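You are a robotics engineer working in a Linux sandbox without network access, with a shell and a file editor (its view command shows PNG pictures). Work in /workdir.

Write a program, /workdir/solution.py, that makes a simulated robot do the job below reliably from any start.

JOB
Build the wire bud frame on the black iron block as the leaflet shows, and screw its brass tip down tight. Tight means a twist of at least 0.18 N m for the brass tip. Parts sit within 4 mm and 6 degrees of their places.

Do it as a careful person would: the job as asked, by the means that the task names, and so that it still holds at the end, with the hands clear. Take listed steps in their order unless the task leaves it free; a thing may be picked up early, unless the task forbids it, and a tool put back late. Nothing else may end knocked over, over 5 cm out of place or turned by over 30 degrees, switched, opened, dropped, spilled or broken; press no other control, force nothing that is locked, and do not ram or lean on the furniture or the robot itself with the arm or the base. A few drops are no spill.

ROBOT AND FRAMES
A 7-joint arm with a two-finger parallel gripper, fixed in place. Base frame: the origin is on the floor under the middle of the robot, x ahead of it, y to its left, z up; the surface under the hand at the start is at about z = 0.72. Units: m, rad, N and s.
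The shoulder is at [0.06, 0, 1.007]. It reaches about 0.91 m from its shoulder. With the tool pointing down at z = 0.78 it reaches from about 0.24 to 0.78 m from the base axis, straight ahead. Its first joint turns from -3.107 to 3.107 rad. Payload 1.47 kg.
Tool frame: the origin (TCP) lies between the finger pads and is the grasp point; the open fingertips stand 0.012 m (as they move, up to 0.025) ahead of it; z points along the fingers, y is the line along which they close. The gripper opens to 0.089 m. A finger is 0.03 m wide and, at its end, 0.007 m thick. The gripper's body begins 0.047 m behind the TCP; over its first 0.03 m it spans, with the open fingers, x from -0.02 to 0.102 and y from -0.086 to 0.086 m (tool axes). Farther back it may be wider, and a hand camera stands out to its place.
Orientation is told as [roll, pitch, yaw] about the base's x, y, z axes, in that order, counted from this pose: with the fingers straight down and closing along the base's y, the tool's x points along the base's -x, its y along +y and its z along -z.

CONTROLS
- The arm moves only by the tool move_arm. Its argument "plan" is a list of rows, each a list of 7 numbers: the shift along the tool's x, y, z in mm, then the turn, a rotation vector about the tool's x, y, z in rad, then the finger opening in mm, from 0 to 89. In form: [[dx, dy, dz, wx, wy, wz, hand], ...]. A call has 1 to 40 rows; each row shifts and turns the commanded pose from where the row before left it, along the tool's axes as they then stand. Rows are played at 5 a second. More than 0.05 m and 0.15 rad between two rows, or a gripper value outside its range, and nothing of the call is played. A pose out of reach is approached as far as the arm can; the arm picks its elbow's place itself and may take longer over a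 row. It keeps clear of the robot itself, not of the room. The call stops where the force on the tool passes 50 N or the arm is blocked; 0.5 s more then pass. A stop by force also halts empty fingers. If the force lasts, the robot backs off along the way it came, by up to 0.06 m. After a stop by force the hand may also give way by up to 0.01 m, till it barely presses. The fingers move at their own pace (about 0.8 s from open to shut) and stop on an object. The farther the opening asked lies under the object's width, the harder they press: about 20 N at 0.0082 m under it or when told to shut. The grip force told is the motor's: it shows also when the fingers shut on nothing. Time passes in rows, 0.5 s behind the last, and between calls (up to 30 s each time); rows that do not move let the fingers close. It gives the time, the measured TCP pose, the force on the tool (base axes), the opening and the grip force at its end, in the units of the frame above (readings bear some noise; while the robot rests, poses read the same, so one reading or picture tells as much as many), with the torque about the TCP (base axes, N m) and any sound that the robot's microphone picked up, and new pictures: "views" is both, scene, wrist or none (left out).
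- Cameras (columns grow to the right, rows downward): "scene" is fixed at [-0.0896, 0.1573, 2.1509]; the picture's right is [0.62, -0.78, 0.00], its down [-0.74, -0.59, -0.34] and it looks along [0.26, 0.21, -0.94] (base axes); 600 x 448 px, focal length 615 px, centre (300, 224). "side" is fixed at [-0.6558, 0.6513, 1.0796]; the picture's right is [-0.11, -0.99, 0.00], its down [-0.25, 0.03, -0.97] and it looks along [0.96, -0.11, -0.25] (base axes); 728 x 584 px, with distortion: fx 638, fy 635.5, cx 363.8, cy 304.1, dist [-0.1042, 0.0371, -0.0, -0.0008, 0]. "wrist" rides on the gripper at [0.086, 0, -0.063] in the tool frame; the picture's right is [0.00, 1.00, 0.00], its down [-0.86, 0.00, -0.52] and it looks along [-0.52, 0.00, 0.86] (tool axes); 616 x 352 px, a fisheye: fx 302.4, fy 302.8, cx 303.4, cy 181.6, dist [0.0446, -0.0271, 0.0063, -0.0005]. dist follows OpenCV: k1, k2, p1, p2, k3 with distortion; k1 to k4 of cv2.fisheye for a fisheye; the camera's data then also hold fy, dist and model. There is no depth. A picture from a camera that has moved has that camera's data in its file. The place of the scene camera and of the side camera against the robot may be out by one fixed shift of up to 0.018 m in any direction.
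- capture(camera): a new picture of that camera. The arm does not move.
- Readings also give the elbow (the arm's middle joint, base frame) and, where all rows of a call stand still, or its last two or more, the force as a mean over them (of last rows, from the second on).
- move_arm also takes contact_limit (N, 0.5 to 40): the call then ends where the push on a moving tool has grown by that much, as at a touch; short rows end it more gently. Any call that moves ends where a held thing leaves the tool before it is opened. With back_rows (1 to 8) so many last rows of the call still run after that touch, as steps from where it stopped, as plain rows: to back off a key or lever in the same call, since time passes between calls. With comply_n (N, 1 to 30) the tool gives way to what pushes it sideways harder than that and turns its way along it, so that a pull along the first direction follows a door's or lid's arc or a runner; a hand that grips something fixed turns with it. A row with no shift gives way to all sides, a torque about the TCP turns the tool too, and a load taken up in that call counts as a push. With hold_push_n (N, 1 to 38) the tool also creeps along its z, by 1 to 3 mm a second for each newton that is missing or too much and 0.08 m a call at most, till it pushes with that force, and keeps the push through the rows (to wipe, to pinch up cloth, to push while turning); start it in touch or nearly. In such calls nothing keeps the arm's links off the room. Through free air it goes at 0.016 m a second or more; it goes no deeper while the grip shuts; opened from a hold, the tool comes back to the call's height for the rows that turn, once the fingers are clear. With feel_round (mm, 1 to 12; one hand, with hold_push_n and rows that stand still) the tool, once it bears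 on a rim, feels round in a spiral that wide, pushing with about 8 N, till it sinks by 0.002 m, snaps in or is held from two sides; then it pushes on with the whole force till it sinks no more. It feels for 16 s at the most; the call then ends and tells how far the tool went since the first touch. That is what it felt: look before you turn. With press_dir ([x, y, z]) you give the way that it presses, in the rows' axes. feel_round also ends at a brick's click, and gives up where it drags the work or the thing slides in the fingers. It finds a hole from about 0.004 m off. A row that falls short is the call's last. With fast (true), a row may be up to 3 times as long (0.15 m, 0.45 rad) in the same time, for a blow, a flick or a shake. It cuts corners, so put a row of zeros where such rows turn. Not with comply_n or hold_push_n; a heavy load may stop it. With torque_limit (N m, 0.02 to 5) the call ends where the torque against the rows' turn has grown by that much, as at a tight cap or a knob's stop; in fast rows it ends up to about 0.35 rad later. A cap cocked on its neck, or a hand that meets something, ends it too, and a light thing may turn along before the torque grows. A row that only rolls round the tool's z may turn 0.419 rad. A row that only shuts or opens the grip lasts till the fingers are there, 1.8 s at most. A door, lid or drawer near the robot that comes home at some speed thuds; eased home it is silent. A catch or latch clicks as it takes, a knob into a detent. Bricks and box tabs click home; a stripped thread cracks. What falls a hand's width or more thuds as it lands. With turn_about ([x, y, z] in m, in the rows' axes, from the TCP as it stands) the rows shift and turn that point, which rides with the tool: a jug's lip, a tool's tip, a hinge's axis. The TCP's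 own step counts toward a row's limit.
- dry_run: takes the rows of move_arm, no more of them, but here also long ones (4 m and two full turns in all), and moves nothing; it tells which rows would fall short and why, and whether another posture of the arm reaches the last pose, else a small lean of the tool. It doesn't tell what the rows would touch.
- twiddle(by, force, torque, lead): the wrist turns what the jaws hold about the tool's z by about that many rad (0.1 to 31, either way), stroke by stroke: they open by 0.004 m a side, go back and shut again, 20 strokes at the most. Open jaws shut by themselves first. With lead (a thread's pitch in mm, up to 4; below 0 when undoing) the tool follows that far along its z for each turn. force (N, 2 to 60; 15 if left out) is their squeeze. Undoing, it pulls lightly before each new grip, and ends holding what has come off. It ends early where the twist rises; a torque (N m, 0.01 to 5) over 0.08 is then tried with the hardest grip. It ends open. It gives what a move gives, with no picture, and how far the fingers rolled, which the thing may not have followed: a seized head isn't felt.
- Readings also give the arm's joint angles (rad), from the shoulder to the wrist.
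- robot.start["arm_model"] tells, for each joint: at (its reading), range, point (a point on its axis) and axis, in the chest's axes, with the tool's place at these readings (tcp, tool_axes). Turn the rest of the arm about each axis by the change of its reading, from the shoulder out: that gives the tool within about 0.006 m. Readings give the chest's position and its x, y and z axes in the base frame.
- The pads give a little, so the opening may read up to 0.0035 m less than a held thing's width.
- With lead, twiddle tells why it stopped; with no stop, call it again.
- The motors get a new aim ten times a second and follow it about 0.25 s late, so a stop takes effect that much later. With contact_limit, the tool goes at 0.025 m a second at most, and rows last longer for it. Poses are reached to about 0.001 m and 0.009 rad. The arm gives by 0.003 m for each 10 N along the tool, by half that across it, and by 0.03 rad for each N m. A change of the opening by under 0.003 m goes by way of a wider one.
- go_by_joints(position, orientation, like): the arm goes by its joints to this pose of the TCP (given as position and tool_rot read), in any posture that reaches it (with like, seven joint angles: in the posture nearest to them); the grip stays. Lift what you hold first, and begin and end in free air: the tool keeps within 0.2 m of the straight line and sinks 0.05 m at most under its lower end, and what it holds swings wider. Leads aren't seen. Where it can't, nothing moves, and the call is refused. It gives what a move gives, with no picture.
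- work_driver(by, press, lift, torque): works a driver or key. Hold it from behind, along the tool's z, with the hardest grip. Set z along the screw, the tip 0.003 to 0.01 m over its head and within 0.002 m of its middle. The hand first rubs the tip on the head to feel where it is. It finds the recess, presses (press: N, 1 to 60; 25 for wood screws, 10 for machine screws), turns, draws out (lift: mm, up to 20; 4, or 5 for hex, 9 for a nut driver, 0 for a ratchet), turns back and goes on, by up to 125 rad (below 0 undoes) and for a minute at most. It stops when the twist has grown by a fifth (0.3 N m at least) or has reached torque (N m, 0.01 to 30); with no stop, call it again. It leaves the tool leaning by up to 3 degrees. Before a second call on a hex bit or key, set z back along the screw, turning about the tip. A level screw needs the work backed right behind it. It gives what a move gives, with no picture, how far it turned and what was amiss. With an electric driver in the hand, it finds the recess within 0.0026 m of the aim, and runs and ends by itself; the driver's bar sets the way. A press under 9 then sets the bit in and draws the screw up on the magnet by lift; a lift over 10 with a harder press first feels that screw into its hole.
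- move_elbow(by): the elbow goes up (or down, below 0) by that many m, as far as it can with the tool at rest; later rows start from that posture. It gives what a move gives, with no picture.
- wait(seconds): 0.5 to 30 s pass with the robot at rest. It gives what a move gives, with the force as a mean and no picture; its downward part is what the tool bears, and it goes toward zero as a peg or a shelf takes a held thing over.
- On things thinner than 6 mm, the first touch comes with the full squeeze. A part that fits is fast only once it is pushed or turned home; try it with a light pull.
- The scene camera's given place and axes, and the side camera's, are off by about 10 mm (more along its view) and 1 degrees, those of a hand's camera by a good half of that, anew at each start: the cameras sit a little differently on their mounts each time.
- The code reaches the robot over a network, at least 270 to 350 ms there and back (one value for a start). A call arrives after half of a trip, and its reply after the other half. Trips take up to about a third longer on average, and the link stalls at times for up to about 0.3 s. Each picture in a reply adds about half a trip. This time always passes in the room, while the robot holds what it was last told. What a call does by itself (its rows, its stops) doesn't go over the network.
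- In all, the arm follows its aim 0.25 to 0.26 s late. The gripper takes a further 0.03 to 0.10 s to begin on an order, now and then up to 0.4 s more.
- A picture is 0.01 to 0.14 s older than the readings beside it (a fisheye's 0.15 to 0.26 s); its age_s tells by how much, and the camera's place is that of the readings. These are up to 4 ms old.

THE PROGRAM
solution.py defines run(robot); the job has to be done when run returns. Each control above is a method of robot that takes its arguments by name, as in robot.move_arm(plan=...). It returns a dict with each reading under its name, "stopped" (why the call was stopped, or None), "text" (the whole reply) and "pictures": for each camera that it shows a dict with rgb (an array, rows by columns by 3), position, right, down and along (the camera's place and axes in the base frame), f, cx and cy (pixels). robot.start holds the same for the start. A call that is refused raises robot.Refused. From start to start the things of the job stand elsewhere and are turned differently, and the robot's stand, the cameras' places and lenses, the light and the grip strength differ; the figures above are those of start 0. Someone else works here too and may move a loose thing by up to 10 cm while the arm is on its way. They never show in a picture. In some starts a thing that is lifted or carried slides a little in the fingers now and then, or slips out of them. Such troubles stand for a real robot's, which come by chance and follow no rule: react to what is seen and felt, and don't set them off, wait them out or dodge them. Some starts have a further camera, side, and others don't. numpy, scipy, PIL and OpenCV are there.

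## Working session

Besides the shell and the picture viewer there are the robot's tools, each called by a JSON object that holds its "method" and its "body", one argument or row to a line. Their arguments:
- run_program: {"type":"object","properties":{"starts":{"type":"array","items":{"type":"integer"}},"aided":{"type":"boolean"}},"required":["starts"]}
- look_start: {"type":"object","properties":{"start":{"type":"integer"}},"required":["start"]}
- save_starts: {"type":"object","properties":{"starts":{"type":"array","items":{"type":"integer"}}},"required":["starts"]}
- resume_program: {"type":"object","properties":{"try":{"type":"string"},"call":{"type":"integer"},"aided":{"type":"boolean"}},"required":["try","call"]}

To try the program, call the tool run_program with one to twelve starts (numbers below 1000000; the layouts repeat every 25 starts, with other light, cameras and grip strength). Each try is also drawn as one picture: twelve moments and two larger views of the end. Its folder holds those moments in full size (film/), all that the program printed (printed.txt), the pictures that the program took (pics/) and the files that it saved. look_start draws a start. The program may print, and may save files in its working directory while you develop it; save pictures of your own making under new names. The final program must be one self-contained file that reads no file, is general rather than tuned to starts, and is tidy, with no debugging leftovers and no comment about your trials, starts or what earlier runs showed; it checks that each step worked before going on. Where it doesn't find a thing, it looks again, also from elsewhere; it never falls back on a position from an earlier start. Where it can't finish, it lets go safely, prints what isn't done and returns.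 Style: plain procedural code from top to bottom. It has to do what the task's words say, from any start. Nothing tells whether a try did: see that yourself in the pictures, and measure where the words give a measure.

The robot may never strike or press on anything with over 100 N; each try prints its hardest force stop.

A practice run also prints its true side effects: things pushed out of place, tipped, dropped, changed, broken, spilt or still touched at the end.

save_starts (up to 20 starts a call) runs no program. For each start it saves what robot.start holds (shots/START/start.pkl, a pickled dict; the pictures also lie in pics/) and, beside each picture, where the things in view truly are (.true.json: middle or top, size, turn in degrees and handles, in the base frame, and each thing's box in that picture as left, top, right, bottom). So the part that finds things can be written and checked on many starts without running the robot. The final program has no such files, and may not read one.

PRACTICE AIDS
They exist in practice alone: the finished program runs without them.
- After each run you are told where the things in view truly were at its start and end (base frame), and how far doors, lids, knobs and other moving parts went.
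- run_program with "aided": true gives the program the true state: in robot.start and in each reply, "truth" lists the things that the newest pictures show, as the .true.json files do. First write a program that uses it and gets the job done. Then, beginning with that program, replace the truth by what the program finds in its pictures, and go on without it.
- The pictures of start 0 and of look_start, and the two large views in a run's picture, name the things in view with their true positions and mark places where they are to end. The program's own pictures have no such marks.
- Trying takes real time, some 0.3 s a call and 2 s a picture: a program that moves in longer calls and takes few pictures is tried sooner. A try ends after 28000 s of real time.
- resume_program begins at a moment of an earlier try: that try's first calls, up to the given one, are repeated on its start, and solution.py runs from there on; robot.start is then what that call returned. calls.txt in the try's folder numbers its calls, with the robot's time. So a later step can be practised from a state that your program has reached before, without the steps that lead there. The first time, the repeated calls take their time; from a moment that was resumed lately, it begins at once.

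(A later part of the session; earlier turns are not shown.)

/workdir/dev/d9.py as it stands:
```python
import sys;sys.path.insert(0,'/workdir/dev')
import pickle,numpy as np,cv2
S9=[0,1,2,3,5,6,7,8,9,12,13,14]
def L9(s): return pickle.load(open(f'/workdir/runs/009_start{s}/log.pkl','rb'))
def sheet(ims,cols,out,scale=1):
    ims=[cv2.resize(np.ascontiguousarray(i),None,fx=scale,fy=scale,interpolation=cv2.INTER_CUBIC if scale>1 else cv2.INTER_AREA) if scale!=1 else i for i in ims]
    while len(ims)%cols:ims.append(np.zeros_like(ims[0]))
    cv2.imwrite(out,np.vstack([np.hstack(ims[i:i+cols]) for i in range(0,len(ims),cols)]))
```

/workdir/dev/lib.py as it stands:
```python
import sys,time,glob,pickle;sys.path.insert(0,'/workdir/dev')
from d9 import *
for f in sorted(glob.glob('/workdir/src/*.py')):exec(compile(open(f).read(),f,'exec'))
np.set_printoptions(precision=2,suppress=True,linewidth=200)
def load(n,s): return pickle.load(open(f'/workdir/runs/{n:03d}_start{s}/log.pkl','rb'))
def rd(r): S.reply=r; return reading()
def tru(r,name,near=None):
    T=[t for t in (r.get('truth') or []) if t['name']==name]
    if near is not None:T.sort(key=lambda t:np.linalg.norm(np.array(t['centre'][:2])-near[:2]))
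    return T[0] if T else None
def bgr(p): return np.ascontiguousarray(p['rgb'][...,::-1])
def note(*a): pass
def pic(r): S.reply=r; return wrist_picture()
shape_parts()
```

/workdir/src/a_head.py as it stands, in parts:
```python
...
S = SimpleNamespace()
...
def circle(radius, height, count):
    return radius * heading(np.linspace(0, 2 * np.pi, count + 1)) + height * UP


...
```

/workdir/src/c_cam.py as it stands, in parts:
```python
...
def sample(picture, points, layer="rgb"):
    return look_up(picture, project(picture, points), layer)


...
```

{"method": "run_program", "body": {
  "starts": [224,225,226,227,228,229,230,231,232,233]
}}

```text
start 224: the program ran to its end; ended at 551 s after 140 calls; force stops 0; side effects: none; picture: runs/036_start224/film.png
truly, at the start (base frame, m): iron block middle [0.669, -0.085, 0.848], turned -90.0 degrees; wire rib middle [0.619, 0.066, 0.846], turned 4.0 degrees; wire rib middle [0.616, 0.108, 0.846], turned 4.0 degrees; wire rib middle [0.613, 0.15, 0.846], turned 4.0 degrees; wire rib middle [0.611, 0.192, 0.846], turned 4.0 degrees; wire rib middle [0.627, -0.241, 0.846], turned -4.0 degrees; wire rib middle [0.624, -0.283, 0.846], turned -4.0 degrees; wire rib middle [0.621, -0.325, 0.846], turned -4.0 degrees; wire rib middle [0.618, -0.367, 0.846], turned -4.0 degrees; woven wire band middle [0.611, 0.31, 0.74], turned -86.0 degrees; large twisted hoop middle [0.618, -0.483, 0.744], turned -94.0 degrees; small twisted hoop middle [0.611, 0.31, 0.744], turned -86.0 degrees; crown cup middle [0.723, -0.222, 0.738], turned 90.0 degrees; brass tip middle [0.544, -0.351, 0.747], turned 179.0 degrees
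truly, at the end (base frame, m): iron block middle [0.669, -0.085, 0.848], turned -90.0 degrees; wire rib middle [0.724, -0.085, 0.843], turned 0.0 degrees; wire rib middle [0.709, -0.048, 0.843], turned 45.0 degrees; wire rib middle [0.669, -0.03, 0.843], turned 90.0 degrees; wire rib middle [0.611, 0.192, 0.846], turned 4.0 degrees; wire rib middle [0.708, -0.124, 0.843], turned -45.0 degrees; wire rib middle [0.669, -0.14, 0.843], turned -90.0 degrees; wire rib middle [0.593, -0.356, 0.857], turned -8.0 degrees; wire rib middle [0.617, -0.378, 0.846], turned -4.0 degrees; woven wire band middle [0.611, 0.31, 0.74], turned -86.0 degrees; large twisted hoop middle [0.618, -0.483, 0.744], turned -94.0 degrees; small twisted hoop middle [0.611, 0.31, 0.744], turned -86.0 degrees; crown cup middle [0.723, -0.222, 0.738], turned 90.0 degrees; brass tip middle [0.544, -0.351, 0.747], turned 179.0 degrees; parts board middle [0.617, 0.22, 0.733], turned -86.0 degrees; long piece of binding wire middle [0.759, 0.045, 0.721]
truly, parts that move: raised wire end tip turns from 0 (shut) to 178 (open) degrees: -0 at the start, -0 to -0 on the way, -0 at the end; straight wire end tip turns from 0 (shut) to 178 (open) degrees: -0 at the start, -0 to -0 on the way, -0 at the end
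Stopped: a rib has fallen and was not found. Not done: ribs, woven band, large hoop, small hoop, crown cup, brass tip.

start 225: the program ran to its end; ended at 1547 s after 453 calls; force stops 0; side effects: bud tip was dropped, not set down; picture: runs/036_start225/film.png
truly, at the start (base frame, m): iron block middle [0.286, 0.505, 0.848], turned -48.0 degrees; wire rib middle [0.159, 0.568, 0.846], turned 44.0 degrees; wire rib middle [0.13, 0.598, 0.846], turned 44.0 degrees; wire rib middle [0.101, 0.629, 0.846], turned 44.0 degrees; wire rib middle [0.072, 0.659, 0.846], turned 44.0 degrees; wire rib middle [0.346, 0.391, 0.846], turned 45.0 degrees; wire rib middle [0.375, 0.362, 0.846], turned 45.0 degrees; wire rib middle [0.405, 0.332, 0.846], turned 45.0 degrees; wire rib middle [0.435, 0.302, 0.846], turned 45.0 degrees; woven wire band middle [-0.003, 0.749, 0.74], turned -46.0 degrees; large twisted hoop middle [0.523, 0.225, 0.744], turned -45.0 degrees; small twisted hoop middle [-0.003, 0.749, 0.744], turned -46.0 degrees; crown cup middle [0.666, 0.132, 0.731], turned 139.0 degrees; brass tip middle [0.415, 0.17, 0.742], turned -37.0 degrees; parts board middle [0.466, 0.282, 0.733], turned -45.0 degrees; long piece of binding wire middle [0.257, 0.674, 0.721]
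truly, at the end (base frame, m): iron block middle [0.286, 0.505, 0.848], turned -48.0 degrees; wire rib middle [0.288, 0.56, 0.843], turned 87.0 degrees; wire rib middle [0.25, 0.546, 0.843], turned 132.0 degrees; wire rib middle [0.231, 0.511, 0.843], turned 177.0 degrees; wire rib middle [0.244, 0.47, 0.843], turned -138.0 degrees; wire rib middle [0.327, 0.542, 0.843], turned 42.0 degrees; wire rib middle [0.341, 0.503, 0.843], turned -3.0 degrees; wire rib middle [0.324, 0.466, 0.843], turned -48.0 degrees; wire rib middle [0.282, 0.45, 0.843], turned -93.0 degrees; woven wire band middle [0.285, 0.507, 0.813], turned -47.0 degrees; large twisted hoop middle [0.285, 0.508, 0.871], turned -15.0 degrees; small twisted hoop middle [0.284, 0.507, 0.916], turned -61.0 degrees; crown cup middle [0.286, 0.505, 0.955], turned 145.0 degrees; brass tip middle [0.286, 0.505, 0.984], turned -98.0 degrees; leaflet middle [0.42, 0.733, 0.853], turned -37.0 degrees
The frame is built and its tip is tight.

start 226: the program ran to its end; ended at 1171 s after 393 calls; force stops 0; side effects: bud tip was dropped, not set down; picture: runs/036_start226/film.png
truly, at the start (base frame, m): iron block middle [0.463, 0.337, 0.848], turned -54.0 degrees; wire rib middle [0.348, 0.447, 0.846], turned 44.0 degrees; wire rib middle [0.319, 0.477, 0.846], turned 44.0 degrees; wire rib middle [0.29, 0.507, 0.846], turned 44.0 degrees; wire rib middle [0.261, 0.537, 0.846], turned 44.0 degrees; wire rib middle [0.57, 0.233, 0.846], turned 43.0 degrees; wire rib middle [0.599, 0.202, 0.846], turned 43.0 degrees; wire rib middle [0.627, 0.171, 0.846], turned 43.0 degrees; wire rib middle [0.656, 0.14, 0.846], turned 43.0 degrees; woven wire band middle [0.184, 0.627,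 0.74], turned -46.0 degrees; large twisted hoop middle [0.741, 0.061, 0.744], turned -47.0 degrees; small twisted hoop middle [0.184, 0.627, 0.744], turned -46.0 degrees; crown cup middle [0.734, 0.068, 0.74], turned -47.0 degrees; brass tip middle [0.751, 0.338, 0.738], turned -162.0 degrees; long piece of binding wire middle [0.469, 0.533, 0.721]; parts board middle [0.247, 0.563, 0.733], turned -46.0 degrees
truly, at the end (base frame, m): iron block middle [0.463, 0.337, 0.848], turned -54.0 degrees; wire rib middle [0.471, 0.392, 0.843], turned 81.0 degrees; wire rib middle [0.432, 0.382, 0.843], turned 126.0 degrees; wire rib middle [0.409, 0.346, 0.843], turned 171.0 degrees; wire rib middle [0.418, 0.305, 0.843], turned -144.0 degrees; wire rib middle [0.508, 0.369, 0.843], turned 36.0 degrees; wire rib middle [0.518, 0.331, 0.843], turned -9.0 degrees; wire rib middle [0.498, 0.294, 0.843], turned -54.0 degrees; wire rib middle [0.455, 0.282, 0.843], turned -100.0 degrees; woven wire band middle [0.465, 0.338, 0.813], turned -25.0 degrees; large twisted hoop middle [0.464, 0.339, 0.871], turned -15.0 degrees; small twisted hoop middle [0.463, 0.337, 0.916], turned -46.0 degrees; crown cup middle [0.463, 0.336, 0.955], turned -12.0 degrees; brass tip middle [0.463, 0.337, 0.984], turned -19.0 degrees; leaflet middle [0.613, 0.593, 0.853], turned -50.0 degrees
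truly, parts that move: straight wire end tip turns from 0 (shut) to 178 (open) degrees: -0 at the start, -0 to -0 on the way, -0 at the end
The frame is built and its tip is tight.

start 227: the program ran to its end; ended at 1597 s after 527 calls; force stops 1, the hardest at 51 N; side effects: bud tip was dropped, not set down; picture: runs/036_start227/film.png
truly, at the start (base frame, m): iron block middle [0.661, -0.025, 0.848], turned -83.0 degrees; wire rib middle [0.625, 0.106, 0.846], turned 0.0 degrees; wire rib middle [0.625, 0.148, 0.846], turned 0.0 degrees; wire rib middle [0.625, 0.19, 0.846], turned 0.0 degrees; wire rib middle [0.625, 0.232, 0.846], turned 0.0 degrees; wire rib middle [0.615, -0.155, 0.846], turned 2.0 degrees; wire rib middle [0.617, -0.197, 0.846], turned 2.0 degrees; wire rib middle [0.618, -0.239, 0.846], turned 2.0 degrees; wire rib middle [0.62, -0.281, 0.846], turned 2.0 degrees; woven wire band middle [0.633, 0.349, 0.74], turned -90.0 degrees; large twisted hoop middle [0.632, -0.397, 0.744], turned -88.0 degrees; small twisted hoop middle [0.633, 0.349, 0.744], turned -90.0 degrees; crown cup middle [0.524, -0.596, 0.731], turned 3.0 degrees; brass tip middle [0.581, -0.525, 0.742], turned 103.0 degrees; parts board middle [0.629, -0.317, 0.733], turned -88.0 degrees; wire S-hook middle [0.81, -0.31, 0.722], turned 25.0 degrees
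truly, at the end (base frame, m): iron block middle [0.661, -0.025, 0.848], turned -83.0 degrees; wire rib middle [0.716, -0.017, 0.843], turned 7.0 degrees; wire rib middle [0.695, 0.019, 0.843], turned 52.0 degrees; wire rib middle [0.655, 0.03, 0.843], turned 97.0 degrees; wire rib middle [0.62, 0.011, 0.843], turned 142.0 degrees; wire rib middle [0.705, -0.058, 0.843], turned -38.0 degrees; wire rib middle [0.67, -0.079, 0.843], turned -83.0 degrees; wire rib middle [0.625, -0.066, 0.843], turned -128.0 degrees; wire rib middle [0.606, -0.031, 0.843], turned -173.0 degrees; woven wire band middle [0.662, -0.023, 0.813], turned -96.0 degrees; large twisted hoop middle [0.741, -0.206, 0.73], turned 175.0 degrees; small twisted hoop middle [0.659, -0.024, 0.916], turned -123.0 degrees; crown cup middle [0.662, -0.025, 0.955], turned 16.0 degrees; brass tip middle [0.661, -0.025, 0.984], turned -47.0 degrees; leaflet middle [0.905, 0.001, 0.853], turned -85.0 degrees
truly, parts that move: straight wire end turns from 0 (shut) to 178 (open) degrees: -0 at the start, -0 to -0 on the way, -0 at the end; straight wire end tip turns from 0 (shut) to 178 (open) degrees: -0 at the start, -0 to -0 on the way, -0 at the end
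The frame is built and its tip is tight.

start 228: the program ran to its end; ended at 1036 s after 342 calls; force stops 0; side effects: none; picture: runs/036_start228/film.png
truly, at the start (base frame, m): iron block middle [0.298, 0.452, 0.848], turned -138.0 degrees; wire rib middle [0.23, 0.587, 0.846], turned 45.0 degrees; wire rib middle [0.2, 0.616, 0.846], turned 45.0 degrees; wire rib middle [0.171, 0.646, 0.846], turned 45.0 degrees; wire rib middle [0.141, 0.676, 0.846], turned 45.0 degrees; wire rib middle [0.41, 0.385, 0.846], turned 45.0 degrees; wire rib middle [0.44, 0.355, 0.846], turned 45.0 degrees; wire rib middle [0.469, 0.325, 0.846], turned 45.0 degrees; wire rib middle [0.499, 0.295, 0.846], turned 45.0 degrees; woven wire band middle [0.064, 0.765, 0.74], turned -45.0 degrees; large twisted hoop middle [0.587, 0.218, 0.744], turned -45.0 degrees; small twisted hoop middle [0.064, 0.765, 0.744], turned -45.0 degrees; crown cup middle [0.507, 0.455, 0.738], turned 151.0 degrees; brass tip middle [0.763, 0.152, 0.738], turned 43.0 degrees; parts board middle [0.53, 0.275, 0.733], turned -45.0 degrees; wire S-hook middle [0.651, 0.424, 0.722], turned 70.0 degrees
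truly, at the end (base frame, m): iron block middle [0.298, 0.452, 0.848], turned -138.0 degrees; wire rib middle [0.303, 0.507, 0.843], turned 87.0 degrees; wire rib middle [0.262, 0.493, 0.843], turned 132.0 degrees; wire rib middle [0.243, 0.456, 0.843], turned 177.0 degrees; wire rib middle [0.257, 0.416, 0.843], turned -138.0 degrees; wire rib middle [0.34, 0.487, 0.843], turned 42.0 degrees; wire rib middle [0.354, 0.451, 0.843], turned -3.0 degrees; wire rib middle [0.333, 0.408, 0.843], turned -48.0 degrees; wire rib middle [0.295, 0.397, 0.843], turned -93.0 degrees; woven wire band middle [0.298, 0.452, 0.813], turned -81.0 degrees; large twisted hoop middle [0.3, 0.451, 0.871], turned -18.0 degrees; small twisted hoop middle [0.299, 0.451, 0.916], turned -52.0 degrees; crown cup middle [0.299, 0.452, 0.955], turned 145.0 degrees; brass tip middle [0.326, 0.439, 0.77], turned -77.0 degrees
truly, parts that move: long hooked wire end middle turns from 0 (shut) to 178 (open) degrees: 0 at the start, 0 to 0 on the way, 0 at the end; long hooked wire end tip turns from 0 (shut) to 178 (open) degrees: 0 at the start, 0 to 0 on the way, 0 at the end
Stopped: the brass tip was not found. Not done: brass tip.

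start 229: the program ran to its end; ended at 71 s after 16 calls; force stops 0; side effects: none; picture: runs/036_start229/film.png
truly, at the start (base frame, m): iron block middle [0.594, 0.02, 0.848], turned -90.0 degrees; wire rib middle [0.551, 0.169, 0.846], turned -2.0 degrees; wire rib middle [0.553, 0.211, 0.846], turned -2.0 degrees; wire rib middle [0.554, 0.253, 0.846], turned -2.0 degrees; wire rib middle [0.556, 0.295, 0.846], turned -2.0 degrees; wire rib middle [0.563, -0.11, 0.846], turned -1.0 degrees; wire rib middle [0.563, -0.152, 0.846], turned -1.0 degrees; wire rib middle [0.562, -0.194, 0.846], turned -1.0 degrees; wire rib middle [0.561, -0.236, 0.846], turned -1.0 degrees; woven wire band middle [0.568, 0.412, 0.74], turned -92.0 degrees; large twisted hoop middle [0.567, -0.352, 0.744], turned -91.0 degrees; small twisted hoop middle [0.568, 0.412, 0.744], turned -92.0 degrees; crown cup middle [0.58, -0.528, 0.731], turned -71.0 degrees; brass tip middle [0.46, -0.533, 0.738], turned 49.0 degrees; parts board middle [0.568, -0.272, 0.733], turned -91.0 degrees
truly, at the end (base frame, m): iron block middle [0.594, 0.02, 0.848], turned -90.0 degrees; wire rib middle [0.551, 0.169, 0.846], turned -2.0 degrees; wire rib middle [0.553, 0.211, 0.846], turned -2.0 degrees; wire rib middle [0.554, 0.253, 0.846], turned -2.0 degrees; wire rib middle [0.556, 0.295, 0.846], turned -2.0 degrees; wire rib middle [0.563, -0.11, 0.846], turned -1.0 degrees; wire rib middle [0.563, -0.152, 0.846], turned -1.0 degrees; wire rib middle [0.562, -0.194, 0.846], turned -1.0 degrees; wire rib middle [0.561, -0.236, 0.846], turned -1.0 degrees; woven wire band middle [0.568, 0.412, 0.74], turned -92.0 degrees; large twisted hoop middle [0.567, -0.352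, 0.744], turned -91.0 degrees; small twisted hoop middle [0.568, 0.412, 0.744], turned -92.0 degrees; crown cup middle [0.58, -0.528, 0.731], turned -71.0 degrees; brass tip middle [0.46, -0.533, 0.738], turned 49.0 degrees
truly, parts that move: long hooked wire end middle turns from 0 (shut) to 178 (open) degrees: 0 at the start, 0 to 0 on the way, 0 at the end
Stopped: the iron block was not found. Not done: ribs, woven band, large hoop, small hoop, crown cup, brass tip.

start 230: the program ran to its end; ended at 440 s after 126 calls; force stops 0; side effects: none; picture: runs/036_start230/film.png
truly, at the start (base frame, m): iron block middle [0.632, 0.023, 0.848], turned -1.0 degrees; wire rib middle [0.668, 0.157, 0.846], turned 3.0 degrees; wire rib middle [0.665, 0.199, 0.846], turned 3.0 degrees; wire rib middle [0.663, 0.241, 0.846], turned 3.0 degrees; wire rib middle [0.66, 0.283, 0.846], turned 3.0 degrees; wire rib middle [0.665, -0.115, 0.846], turned 1.0 degrees; wire rib middle [0.666, -0.157, 0.846], turned 1.0 degrees; wire rib middle [0.666, -0.199, 0.846], turned 1.0 degrees; wire rib middle [0.667, -0.241, 0.846], turned 1.0 degrees; woven wire band middle [0.661, 0.401, 0.74], turned -87.0 degrees; large twisted hoop middle [0.676, -0.358, 0.744], turned -89.0 degrees; small twisted hoop middle [0.661, 0.401, 0.744], turned -87.0 degrees; crown cup middle [0.769, -0.118, 0.74], turned 49.0 degrees; brass tip middle [0.59, -0.134, 0.747], turned 97.0 degrees
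truly, at the end (base frame, m): iron block middle [0.632, 0.023, 0.848], turned -1.0 degrees; wire rib middle [0.796, 0.059, 0.723], turned -8.0 degrees; wire rib middle [0.665, 0.201, 0.846], turned 3.0 degrees; wire rib middle [0.663, 0.241, 0.846], turned 3.0 degrees; wire rib middle [0.66, 0.283, 0.846], turned 3.0 degrees; wire rib middle [0.665, -0.115, 0.846], turned 1.0 degrees; wire rib middle [0.666, -0.157, 0.846], turned 1.0 degrees; wire rib middle [0.666, -0.199, 0.846], turned 1.0 degrees; wire rib middle [0.667, -0.241, 0.846], turned 1.0 degrees; woven wire band middle [0.661, 0.401, 0.74], turned -87.0 degrees; large twisted hoop middle [0.676, -0.358, 0.744], turned -89.0 degrees; small twisted hoop middle [0.661, 0.401, 0.744], turned -87.0 degrees; crown cup middle [0.769, -0.118, 0.74], turned 49.0 degrees; brass tip middle [0.59, -0.134, 0.747], turned 97.0 degrees; leaflet middle [0.939, 0.064, 0.853], turned -95.0 degrees; long piece of binding wire middle [0.809, 0.145, 0.721]
Stopped: a rib has fallen where the hand cannot take it. Not done: ribs, woven band, large hoop, small hoop, crown cup, brass tip.

start 231: the program ran to its end; ended at 74 s after 17 calls; force stops 0; side effects: none; picture: runs/036_start231/film.png
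truly, at the start (base frame, m): iron block middle [0.518, 0.4, 0.848], turned -32.0 degrees; wire rib middle [0.395, 0.477, 0.846], turned 47.0 degrees; wire rib middle [0.365, 0.506, 0.846], turned 47.0 degrees; wire rib middle [0.334, 0.535, 0.846], turned 47.0 degrees; wire rib middle [0.303, 0.564, 0.846], turned 47.0 degrees; wire rib middle [0.596, 0.258, 0.846], turned 46.0 degrees; wire rib middle [0.626, 0.229, 0.846], turned 46.0 degrees; wire rib middle [0.656, 0.2, 0.846], turned 46.0 degrees; wire rib middle [0.686, 0.17, 0.846], turned 46.0 degrees; woven wire band middle [0.223, 0.65, 0.74], turned -43.0 degrees; large twisted hoop middle [0.775, 0.095, 0.744], turned -44.0 degrees; small twisted hoop middle [0.223, 0.65, 0.744], turned -43.0 degrees; crown cup middle [0.464, 0.26, 0.731], turned 168.0 degrees; brass tip middle [0.731, 0.315, 0.733], turned 139.0 degrees; parts board middle [0.289, 0.588, 0.733], turned -43.0 degrees
truly, at the end (base frame, m): iron block middle [0.518, 0.4, 0.848], turned -32.0 degrees; wire rib middle [0.395, 0.477, 0.846], turned 47.0 degrees; wire rib middle [0.365, 0.506, 0.846], turned 47.0 degrees; wire rib middle [0.334, 0.535, 0.846], turned 47.0 degrees; wire rib middle [0.303, 0.564, 0.846], turned 47.0 degrees; wire rib middle [0.596, 0.258, 0.846], turned 46.0 degrees; wire rib middle [0.626, 0.229, 0.846], turned 46.0 degrees; wire rib middle [0.656, 0.2, 0.846], turned 46.0 degrees; wire rib middle [0.686, 0.17, 0.846], turned 46.0 degrees; woven wire band middle [0.223, 0.65, 0.74], turned -43.0 degrees; large twisted hoop middle [0.775, 0.095, 0.744], turned -44.0 degrees; small twisted hoop middle [0.223, 0.65, 0.744], turned -43.0 degrees; crown cup middle [0.464, 0.26, 0.731], turned 168.0 degrees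; brass tip middle [0.731, 0.315, 0.733], turned 139.0 degrees
Stopped: the iron block was not found. Not done: ribs, woven band, large hoop, small hoop, crown cup, brass tip.

start 232: the program ran to its end; ended at 1123 s after 372 calls; force stops 0; side effects: bud tip was dropped, not set down; picture: runs/036_start232/film.png
truly, at the start (base frame, m): iron block middle [0.656, -0.031, 0.848], turned -96.0 degrees; wire rib middle [0.621, 0.106, 0.846], turned 0.0 degrees; wire rib middle [0.621, 0.148, 0.846], turned 0.0 degrees; wire rib middle [0.621, 0.19, 0.846], turned 0.0 degrees; wire rib middle [0.621, 0.232, 0.846], turned 0.0 degrees; wire rib middle [0.621, -0.168, 0.846], turned 0.0 degrees; wire rib middle [0.621, -0.21, 0.846], turned 0.0 degrees; wire rib middle [0.621, -0.252, 0.846], turned 0.0 degrees; wire rib middle [0.621, -0.294, 0.846], turned 0.0 degrees; woven wire band middle [0.629, 0.35, 0.74], turned -90.0 degrees; large twisted hoop middle [0.629, -0.41, 0.744], turned -90.0 degrees; small twisted hoop middle [0.629, 0.35, 0.744], turned -90.0 degrees; crown cup middle [0.599, -0.588, 0.731], turned 56.0 degrees; brass tip middle [0.591, -0.513, 0.747], turned 5.0 degrees; parts board middle [0.629, 0.26, 0.733], turned -90.0 degrees; long piece of binding wire middle [0.759, 0.095, 0.721]
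truly, at the end (base frame, m): iron block middle [0.656, -0.031, 0.848], turned -96.0 degrees; wire rib middle [0.699, 0.004, 0.843], turned 39.0 degrees; wire rib middle [0.662, 0.024, 0.843], turned 84.0 degrees; wire rib middle [0.623, 0.013, 0.843], turned 129.0 degrees; wire rib middle [0.602, -0.025, 0.843], turned 175.0 degrees; wire rib middle [0.711, -0.036, 0.843], turned -6.0 degrees; wire rib middle [0.693, -0.072, 0.843], turned -51.0 degrees; wire rib middle [0.65, -0.085, 0.843], turned -96.0 degrees; wire rib middle [0.614, -0.066, 0.843], turned -141.0 degrees; woven wire band middle [0.657, -0.03, 0.813], turned -109.0 degrees; large twisted hoop middle [0.656, -0.03, 0.871], turned -65.0 degrees; small twisted hoop middle [0.655, -0.03, 0.916], turned -134.0 degrees; crown cup middle [0.657, -0.031, 0.955], turned 76.0 degrees; brass tip middle [0.656, -0.031, 0.984], turned -37.0 degrees; leaflet middle [0.87, 0.012, 0.853], turned -91.0 degrees
truly, parts that move: straight wire end tip turns from 0 (shut) to 178 (open) degrees: -0 at the start, -0 to -0 on the way, -0 at the end; straight wire end turns from 0 (shut) to 178 (open) degrees: -0 at the start, -0 to -0 on the way, -0 at the end
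The frame is built and its tip is tight.

start 233: the program ran to its end; ended at 1298 s after 414 calls; force stops 0; side effects: bud tip was dropped, not set down; picture: runs/036_start233/film.png
truly, at the start (base frame, m): iron block middle [0.561, 0.388, 0.848], turned -48.0 degrees; wire rib middle [0.419, 0.432, 0.846], turned 42.0 degrees; wire rib middle [0.391, 0.463, 0.846], turned 42.0 degrees; wire rib middle [0.363, 0.494, 0.846], turned 42.0 degrees; wire rib middle [0.335, 0.525, 0.846], turned 42.0 degrees; wire rib middle [0.628, 0.25, 0.846], turned 45.0 degrees; wire rib middle [0.658, 0.22, 0.846], turned 45.0 degrees; wire rib middle [0.688, 0.19, 0.846], turned 45.0 degrees; wire rib middle [0.718, 0.161, 0.846], turned 45.0 degrees; woven wire band middle [0.262, 0.618, 0.74], turned -48.0 degrees; large twisted hoop middle [0.805, 0.084, 0.744], turned -45.0 degrees; small twisted hoop middle [0.262, 0.618, 0.744], turned -48.0 degrees; crown cup middle [0.539, 0.215, 0.736], turned 118.0 degrees; brass tip middle [0.882, -0.057, 0.738], turned 109.0 degrees; parts board middle [0.322, 0.551, 0.733], turned -48.0 degrees; long piece of binding wire middle [0.54, 0.533, 0.721]
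truly, at the end (base frame, m): iron block middle [0.561, 0.388, 0.848], turned -48.0 degrees; wire rib middle [0.601, 0.426, 0.843], turned 42.0 degrees; wire rib middle [0.563, 0.443, 0.843], turned 87.0 degrees; wire rib middle [0.525, 0.429, 0.843], turned 132.0 degrees; wire rib middle [0.507, 0.393, 0.843], turned 177.0 degrees; wire rib middle [0.616, 0.385, 0.843], turned -2.0 degrees; wire rib middle [0.599, 0.347, 0.843], turned -48.0 degrees; wire rib middle [0.558, 0.333, 0.843], turned -93.0 degrees; wire rib middle [0.521, 0.35, 0.843], turned -137.0 degrees; woven wire band middle [0.561, 0.39, 0.813], turned -61.0 degrees; large twisted hoop middle [0.561, 0.388, 0.871], turned -14.0 degrees; small twisted hoop middle [0.559, 0.385, 0.916], turned -40.0 degrees; crown cup middle [0.561, 0.389, 0.955], turned 155.0 degrees; brass tip middle [0.561, 0.388, 0.984], turned -174.0 degrees; leaflet middle [0.713, 0.588, 0.853], turned -44.0 degrees
truly, parts that move: straight wire end turns from 0 (shut) to 178 (open) degrees: -0 at the start, -0 to -0 on the way, -0 at the end; straight wire end tip turns from 0 (shut) to 178 (open) degrees: -0 at the start, -0 to -0 on the way, -0 at the end
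The frame is built and its tip is tight.
```

```bash
cd /workdir; cat src/d_block.py | head -50; sed -n 1,72p src/c_cam.py; python3 - <<'E'
exec(open('dev/lib.py').read())
ims=[]
for s in (229,231):
    L=load(36,s); P=[r for r in L if r.get('pictures')]
    ims.append(np.hstack([bgr(r['pictures']['wrist']) for r in P[:2]]))
cv2.imwrite('/tmp/a.png',np.vstack(ims))
E
```

```text
# ---------------------------------------------------------------- seeing the block

def spot_block(picture, centre, half):
    """Best match of the grey disc with eight dark slots near centre: score, middle of its top, yaw."""
    step = 1.5 * MM
    points = patch(centre, 0.0, span(half, step), span(half, step))
    red, green, blue, light = shares(sample(picture, points))
    light = np.nan_to_num(light)
    closed = cv2.morphologyEx(light, cv2.MORPH_CLOSE, np.ones((7, 7), np.uint8))
    dark = np.minimum((closed - light) / (closed + 10), 0.5)
    grey = ramp(np.maximum(red, green) - blue, 0.10, 0.05) * ramp(closed, 200, 150) * ramp(closed, 8, 16)
    x, y = np.meshgrid(span(0.066, step), span(0.066, step), indexing="ij")
    radius, angle = np.hypot(x, y), np.arctan2(y, x)
    disc = (radius < 0.064).astype(float)
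    greyness = correlate(grey, disc / disc.sum())
    best = (0.0, centre, 0.0)
    for yaw in np.arange(-22.5, 22.5, 3.0) * np.pi / 180:
        aside = radius * np.abs(np.sin(wrap(angle - yaw, np.pi / 4)))
        slots = np.exp(-(aside / 0.0018) ** 2) * (np.abs(radius - SLOT_MIDDLE) < 0.0165)
        plain = disc * (aside > 0.004)
        score = correlate(dark, slots / slots.sum() - plain / plain.sum()) * greyness ** 2
        peak = np.unravel_index(score.argmax(), score.shape)
        if score[peak] > best[0]:
            best = (float(score[peak]), points[peak], yaw)
    return best


def slot_pixels(picture, block, yaw):
    """The middles of the slots that lie in plain view: pairs of slot number and pixel."""
    along, across = span(0.023, 0.25 * MM), span(0.008, 0.25 * MM)
    middle = np.abs(along) < 0.010
    found = []
    for slot in range(8):
        way = yaw + slot * np.pi / 4
        centre = block + SLOT_MIDDLE * heading(way)
        light = sample(picture, patch(centre, way, along, across)).mean(-1)
        if np.isnan(light).any():
            continue
        dark = 1 - light / np.median(light)
        profile = dark[middle].mean(0)
        if profile.max() < 0.35 or dark.min() < -0.45:
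            continue
        weight = np.clip(profile - 0.3 * profile.max(), 0, None)
        aside = weight @ across / weight.sum()
        lengthwise = dark[:, np.abs(across - aside) < MM].mean(1)
        weight = np.clip(lengthwise / max(np.median(lengthwise[middle]), 0.01), 0.25, 0.75) - 0.25
        if abs(weight.sum() * 0.5 * MM - 0.033) < 0.003:
            outward = weight @ along / weight.sum()
            found.append((slot, project(picture, centre + outward * heading(way) + aside * heading(way + np.pi / 2))))

# ---------------------------------------------------------------- pictures

def wrist_picture():
    """The newest picture of the hand's camera, tied to the tool's measured place, with the fingers blanked out."""
    place, axes = reading()
    picture = dict(S.reply["pictures"]["wrist"], tool=place)
    smooth = cv2.GaussianBlur(picture["rgb"].astype(np.float32), (0, 0), 0.7)
    red, green, blue, _ = shares(smooth)
    picture["tone"] = np.sqrt(smooth + 10)
    yellow = ((1 - blue / red).clip(0) * ramp(green / red, 1.75, 1.35)).astype(np.float32)
    closed = cv2.morphologyEx(yellow, cv2.MORPH_CLOSE, cv2.getStructuringElement(cv2.MORPH_ELLIPSE, (11, 11)))
    picture["yellow"] = np.maximum(yellow, closed * ramp(smooth[..., 0], 150, 200))
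    for box in box_points(hand_boxes(np.array([gap()])))[0, :4]:
        for finger in (box[box[:, 1] > 0], box[box[:, 1] < 0]):
            if len(finger):
                outline = cv2.convexHull(project(picture, placed(place, axes, finger)).round().astype(np.int32))
                cv2.fillConvexPoly(picture["tone"], outline, (np.nan,) * 3)
    return picture


def camera(picture, mount=None):
    """Place and axes of the hand's camera, with the error of its mount taken out."""
    mount = S.mount if mount is None else mount
    axes = Rotation.from_matrix(np.stack([picture["right"], picture["down"], picture["along"]], 1)).as_matrix()
    return picture["tool"] + axes @ (CAMERA_AT @ CAMERA_AXES + mount[:3]), axes @ turn(mount[3:])


def project(picture, points, mount=None):
    """Pixels (column, row) at which the fisheye shows these points."""
    place, axes = camera(picture, mount)
    local = (points - place) @ axes
    radius = np.hypot(local[..., 0], local[..., 1]) + 1e-12
    angle = np.arctan2(radius, local[..., 2])
    bent = angle * (1 + np.polyval([*picture["dist"][::-1], 0], np.minimum(angle, 1.5) ** 2)) / radius
    return np.stack([picture["f"] * local[..., 0] * bent + picture["cx"],
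                     picture["fy"] * local[..., 1] * bent + picture["cy"]], -1)


def look_up(picture, pixels, layer):
    """The picture's values at a two-dimensional array of pixels; NaN outside the picture."""
    return cv2.remap(np.asarray(picture[layer], np.float32), pixels.astype(np.float32), None, cv2.INTER_LINEAR,
                     borderMode=cv2.BORDER_CONSTANT, borderValue=(np.nan,) * 3)


def sample(picture, points, layer="rgb"):
    return look_up(picture, project(picture, points), layer)


def patch(centre, yaw, along, across):
    """A level grid of points, indexed by the offsets along yaw and to the left of it."""
    return centre + along[:, None, None] * heading(yaw) + across[None, :, None] * heading(yaw + np.pi / 2)


def span(half, step):
    count = int(round(half / step))
    return np.arange(-count, count + 1) * step


def shares(colours):
    """Red, green and blue as parts of their sum, and the brightness."""
    total = colours.sum(-1) + 3.0
    return (colours[..., 0] + 1) / total, (colours[..., 1] + 1) / total, (colours[..., 2] + 1) / total, total / 3


def ramp(value, low, high):
    return np.nan_to_num(np.clip((value - low) / (high - low), 0, 1))


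def correlate(image, kernel):
    return cv2.filter2D(image.astype(np.float32), -1, kernel.astype(np.float32), borderType=cv2.BORDER_CONSTANT)
```

View /tmp/a.png

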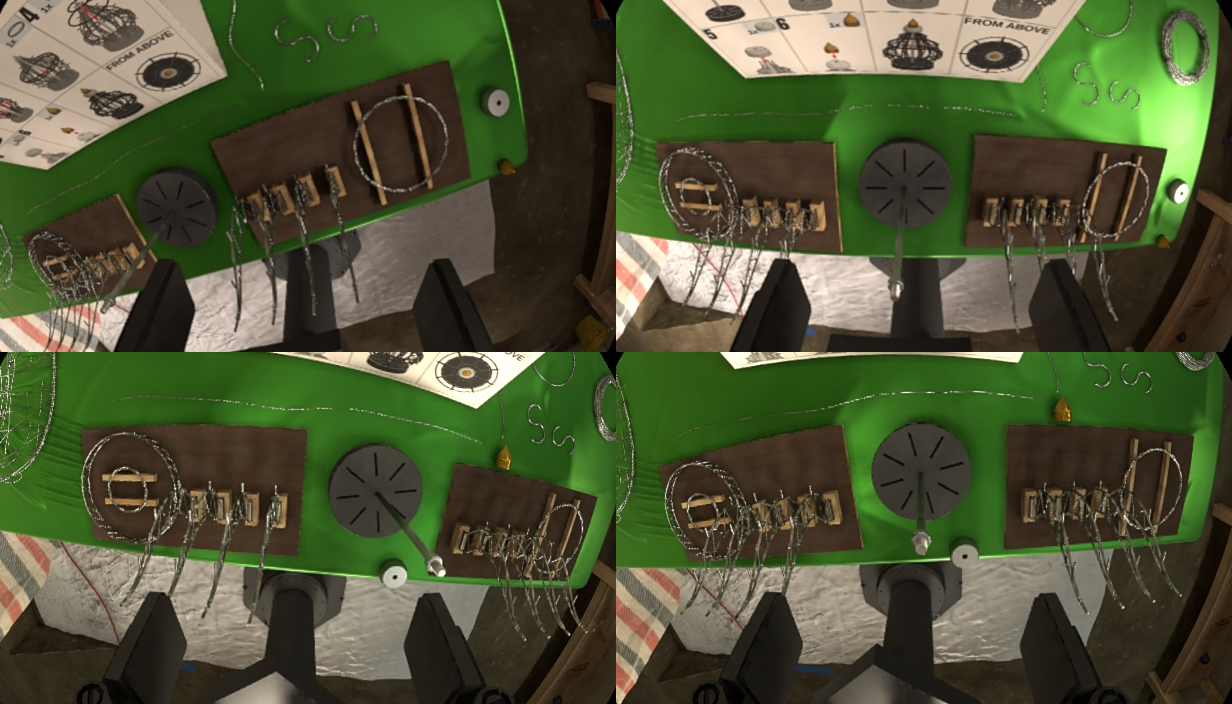

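```bash
cd /workdir && cat > dev/w13.py <<'E'
exec(open('dev/lib.py').read())
import os
seen={}
for d in sorted(glob.glob('runs/03[0-9]_start*')+glob.glob('runs/02[3-9]_start*')):
    n=int(d[5:8]); s=int(d.split('start')[1])
    if s in seen or not os.path.exists(d+'/log.pkl'): continue
    L=load(n,s); P=[r for r in L[:14] if r.get('pictures')]
    blk={229:[.594,.02,.75],231:[.518,.4,.75]}.get(s) or L[min(20,len(L)-1)]['state'].get('block')
    if blk is None: continue
    blk=np.array(blk); S.mount=np.zeros(6); cols=[]
    for r in P[:7]:
        p=pic(r); c=np.nanmedian(sample(p,(blk+circle(0.05,0,60))[None])[0],0)
        if np.isfinite(c).all(): cols.append(c)
    cols=np.array(cols); seen[s]=(n,[{k:r[k] for k in ('pictures','position','tool_rot','finger_gap')} for r in P],blk)
    m=np.median(cols,0); 
    if abs(m[0]/m[2]-1)>0.13 or len(seen)<6: print(s,m.round(),'r/g',(cols[:,0]/cols[:,1]).round(2)[:5],'b/g',(cols[:,2]/cols[:,1]).round(2)[:5])
    seen[s]+= (m,)
pickle.dump(seen,open('/tmp/first.pkl','wb'))
M=np.array([v[3] for v in seen.values()]); print(len(M),np.percentile(M[:,0]/M[:,1],[0,10,50,90,100]),np.percentile(M[:,2]/M[:,1],[0,10,50,90,100]),np.percentile(M[:,1],[0,10,50,90,100]))
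E
python3 dev/w13.py; grep -n -E "shares\(|greyness\(|\"rgb\"|sample\(picture, [a-z]*\)" src/*.py | cut -c1-150
```

```text
11 [72. 76. 76.] r/g [0.94 0.96 0.96 0.95 0.95] b/g [0.98 0.98 0.99 1.   0.99]
13 [57. 60. 61.] r/g [0.94 0.94 0.94 0.94 0.93] b/g [1.   1.01 1.01 1.01 1.01]
14 [73. 74. 74.] r/g [0.99 0.99 0.98 0.98 0.98] b/g [1.   1.   1.01 1.   1.  ]
18 [72. 73. 69.] r/g [0.99 1.   1.   1.   1.  ] b/g [0.95 0.96 0.95 0.96 0.95]
2 [74. 71. 67.] r/g [1.06 1.03 1.05 1.04 1.04] b/g [0.93 0.93 0.93 0.93 0.94]
112 [52. 51. 45.] r/g [1.04 1.04 1.03 1.04 1.04] b/g [0.9  0.9  0.89 0.92 0.91]
132 [54. 51. 47.] r/g [1.06 1.06 1.07 1.06 1.06] b/g [0.94 0.93 0.93 0.93 0.94]
142 [48. 49. 43.] r/g [0.97 0.98 0.97 0.98 0.99] b/g [0.89 0.85 0.88 0.87 0.86]
123 [60. 58. 53.] r/g [1.02 1.04 1.04 1.04 1.03] b/g [0.88 0.91 0.91 0.91 0.91]
160 [46. 44. 39.] r/g [1.06 1.04 1.04 1.03 1.04] b/g [0.91 0.88 0.89 0.9  0.88]
28 [66. 72. 75.] r/g [0.9  0.91 0.91 0.91 0.91] b/g [1.04 1.04 1.05 1.04 1.05]
53 [45. 44. 38.] r/g [1.02 1.04 1.05 1.05 1.05] b/g [0.88 0.86 0.86 0.84 0.87]
203 [58. 51. 48.] r/g [1.12 1.11 1.14 1.15 1.16] b/g [0.93 0.92 0.93 0.94 0.91]
212 [46. 44. 40.] r/g [1.07 1.05 1.05 1.05 1.05] b/g [0.91 0.9  0.93 0.92 0.91]
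214 [52. 50. 45.] r/g [1.03 1.03 1.02 1.02 1.04] b/g [0.94 0.91 0.94 0.93 0.92]
215 [65. 64. 57.] r/g [1.03 1.01 1.03 1.02 1.02] b/g [0.88 0.88 0.89 0.9  0.9 ]
220 [49. 47. 42.] r/g [1.03 1.02 1.05 1.05 1.05] b/g [0.87 0.87 0.88 0.87 0.88]
226 [44. 43. 39.] r/g [1.06 1.04 1.04 1.03 1.05] b/g [0.87 0.9  0.94 0.92 0.91]
229 [56. 51. 46.] r/g [1.13 1.11 1.1  1.09 1.09] b/g [0.88 0.9  0.89 0.9  0.9 ]
231 [58. 55. 47.] r/g [1.07 1.06 1.07 1.06 1.06] b/g [0.87 0.86 0.82 0.85 0.84]
85 [0.91 0.94 0.99 1.04 1.14] [0.85 0.9  0.97 1.02 1.05] [27.32 43.83 57.06 70.03 84.43]
src/c_cam.py:8:    smooth = cv2.GaussianBlur(picture["rgb"].astype(np.float32), (0, 0), 0.7)
src/c_cam.py:9:    red, green, blue, _ = shares(smooth)
src/c_cam.py:46:def sample(picture, points, layer="rgb"):
src/c_cam.py:60:def shares(colours):
src/d_block.py:8:    red, green, blue, light = shares(sample(picture, points))
src/e_board.py:10:    red, green, _, light = shares(colours)
src/e_board.py:24:        cloth, wood = cloth_and_wood(sample(picture, points))
src/e_board.py:43:        for row, colours in zip(points.swapaxes(0, 1), sample(picture, points).swapaxes(0, 1)):
src/e_board.py:84:        colours = np.array([sample(picture, points) for picture in pictures])
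src/e_board.py:85:        red, green, _, light = shares(colours)
src/f_prong.py:12:    colours = ndimage.gaussian_filter(np.nan_to_num(sample(picture, points)), (0, 1.5, 0))
src/g_parts.py:44:def greyness(tone):
src/g_parts.py:51:    return np.tanh(contrast / 2.5) * greyness(wire)
src/g_parts.py:75:    even = ramp(uneven.max(-1), 1.6, 0.6) * greyness(outer.mean(1))
src/g_parts.py:159:        score = np.tanh(hole / 3) * ramp(uneven, 1.5, 0.2) * mean_within(greyness(tone), 0.008, 0.016) ** 2
src/g_parts.py:162:        score = mean_within(np.tanh(ridge / 2) * greyness(tone), part.radius - 0.003, part.radius + 0.003)
```

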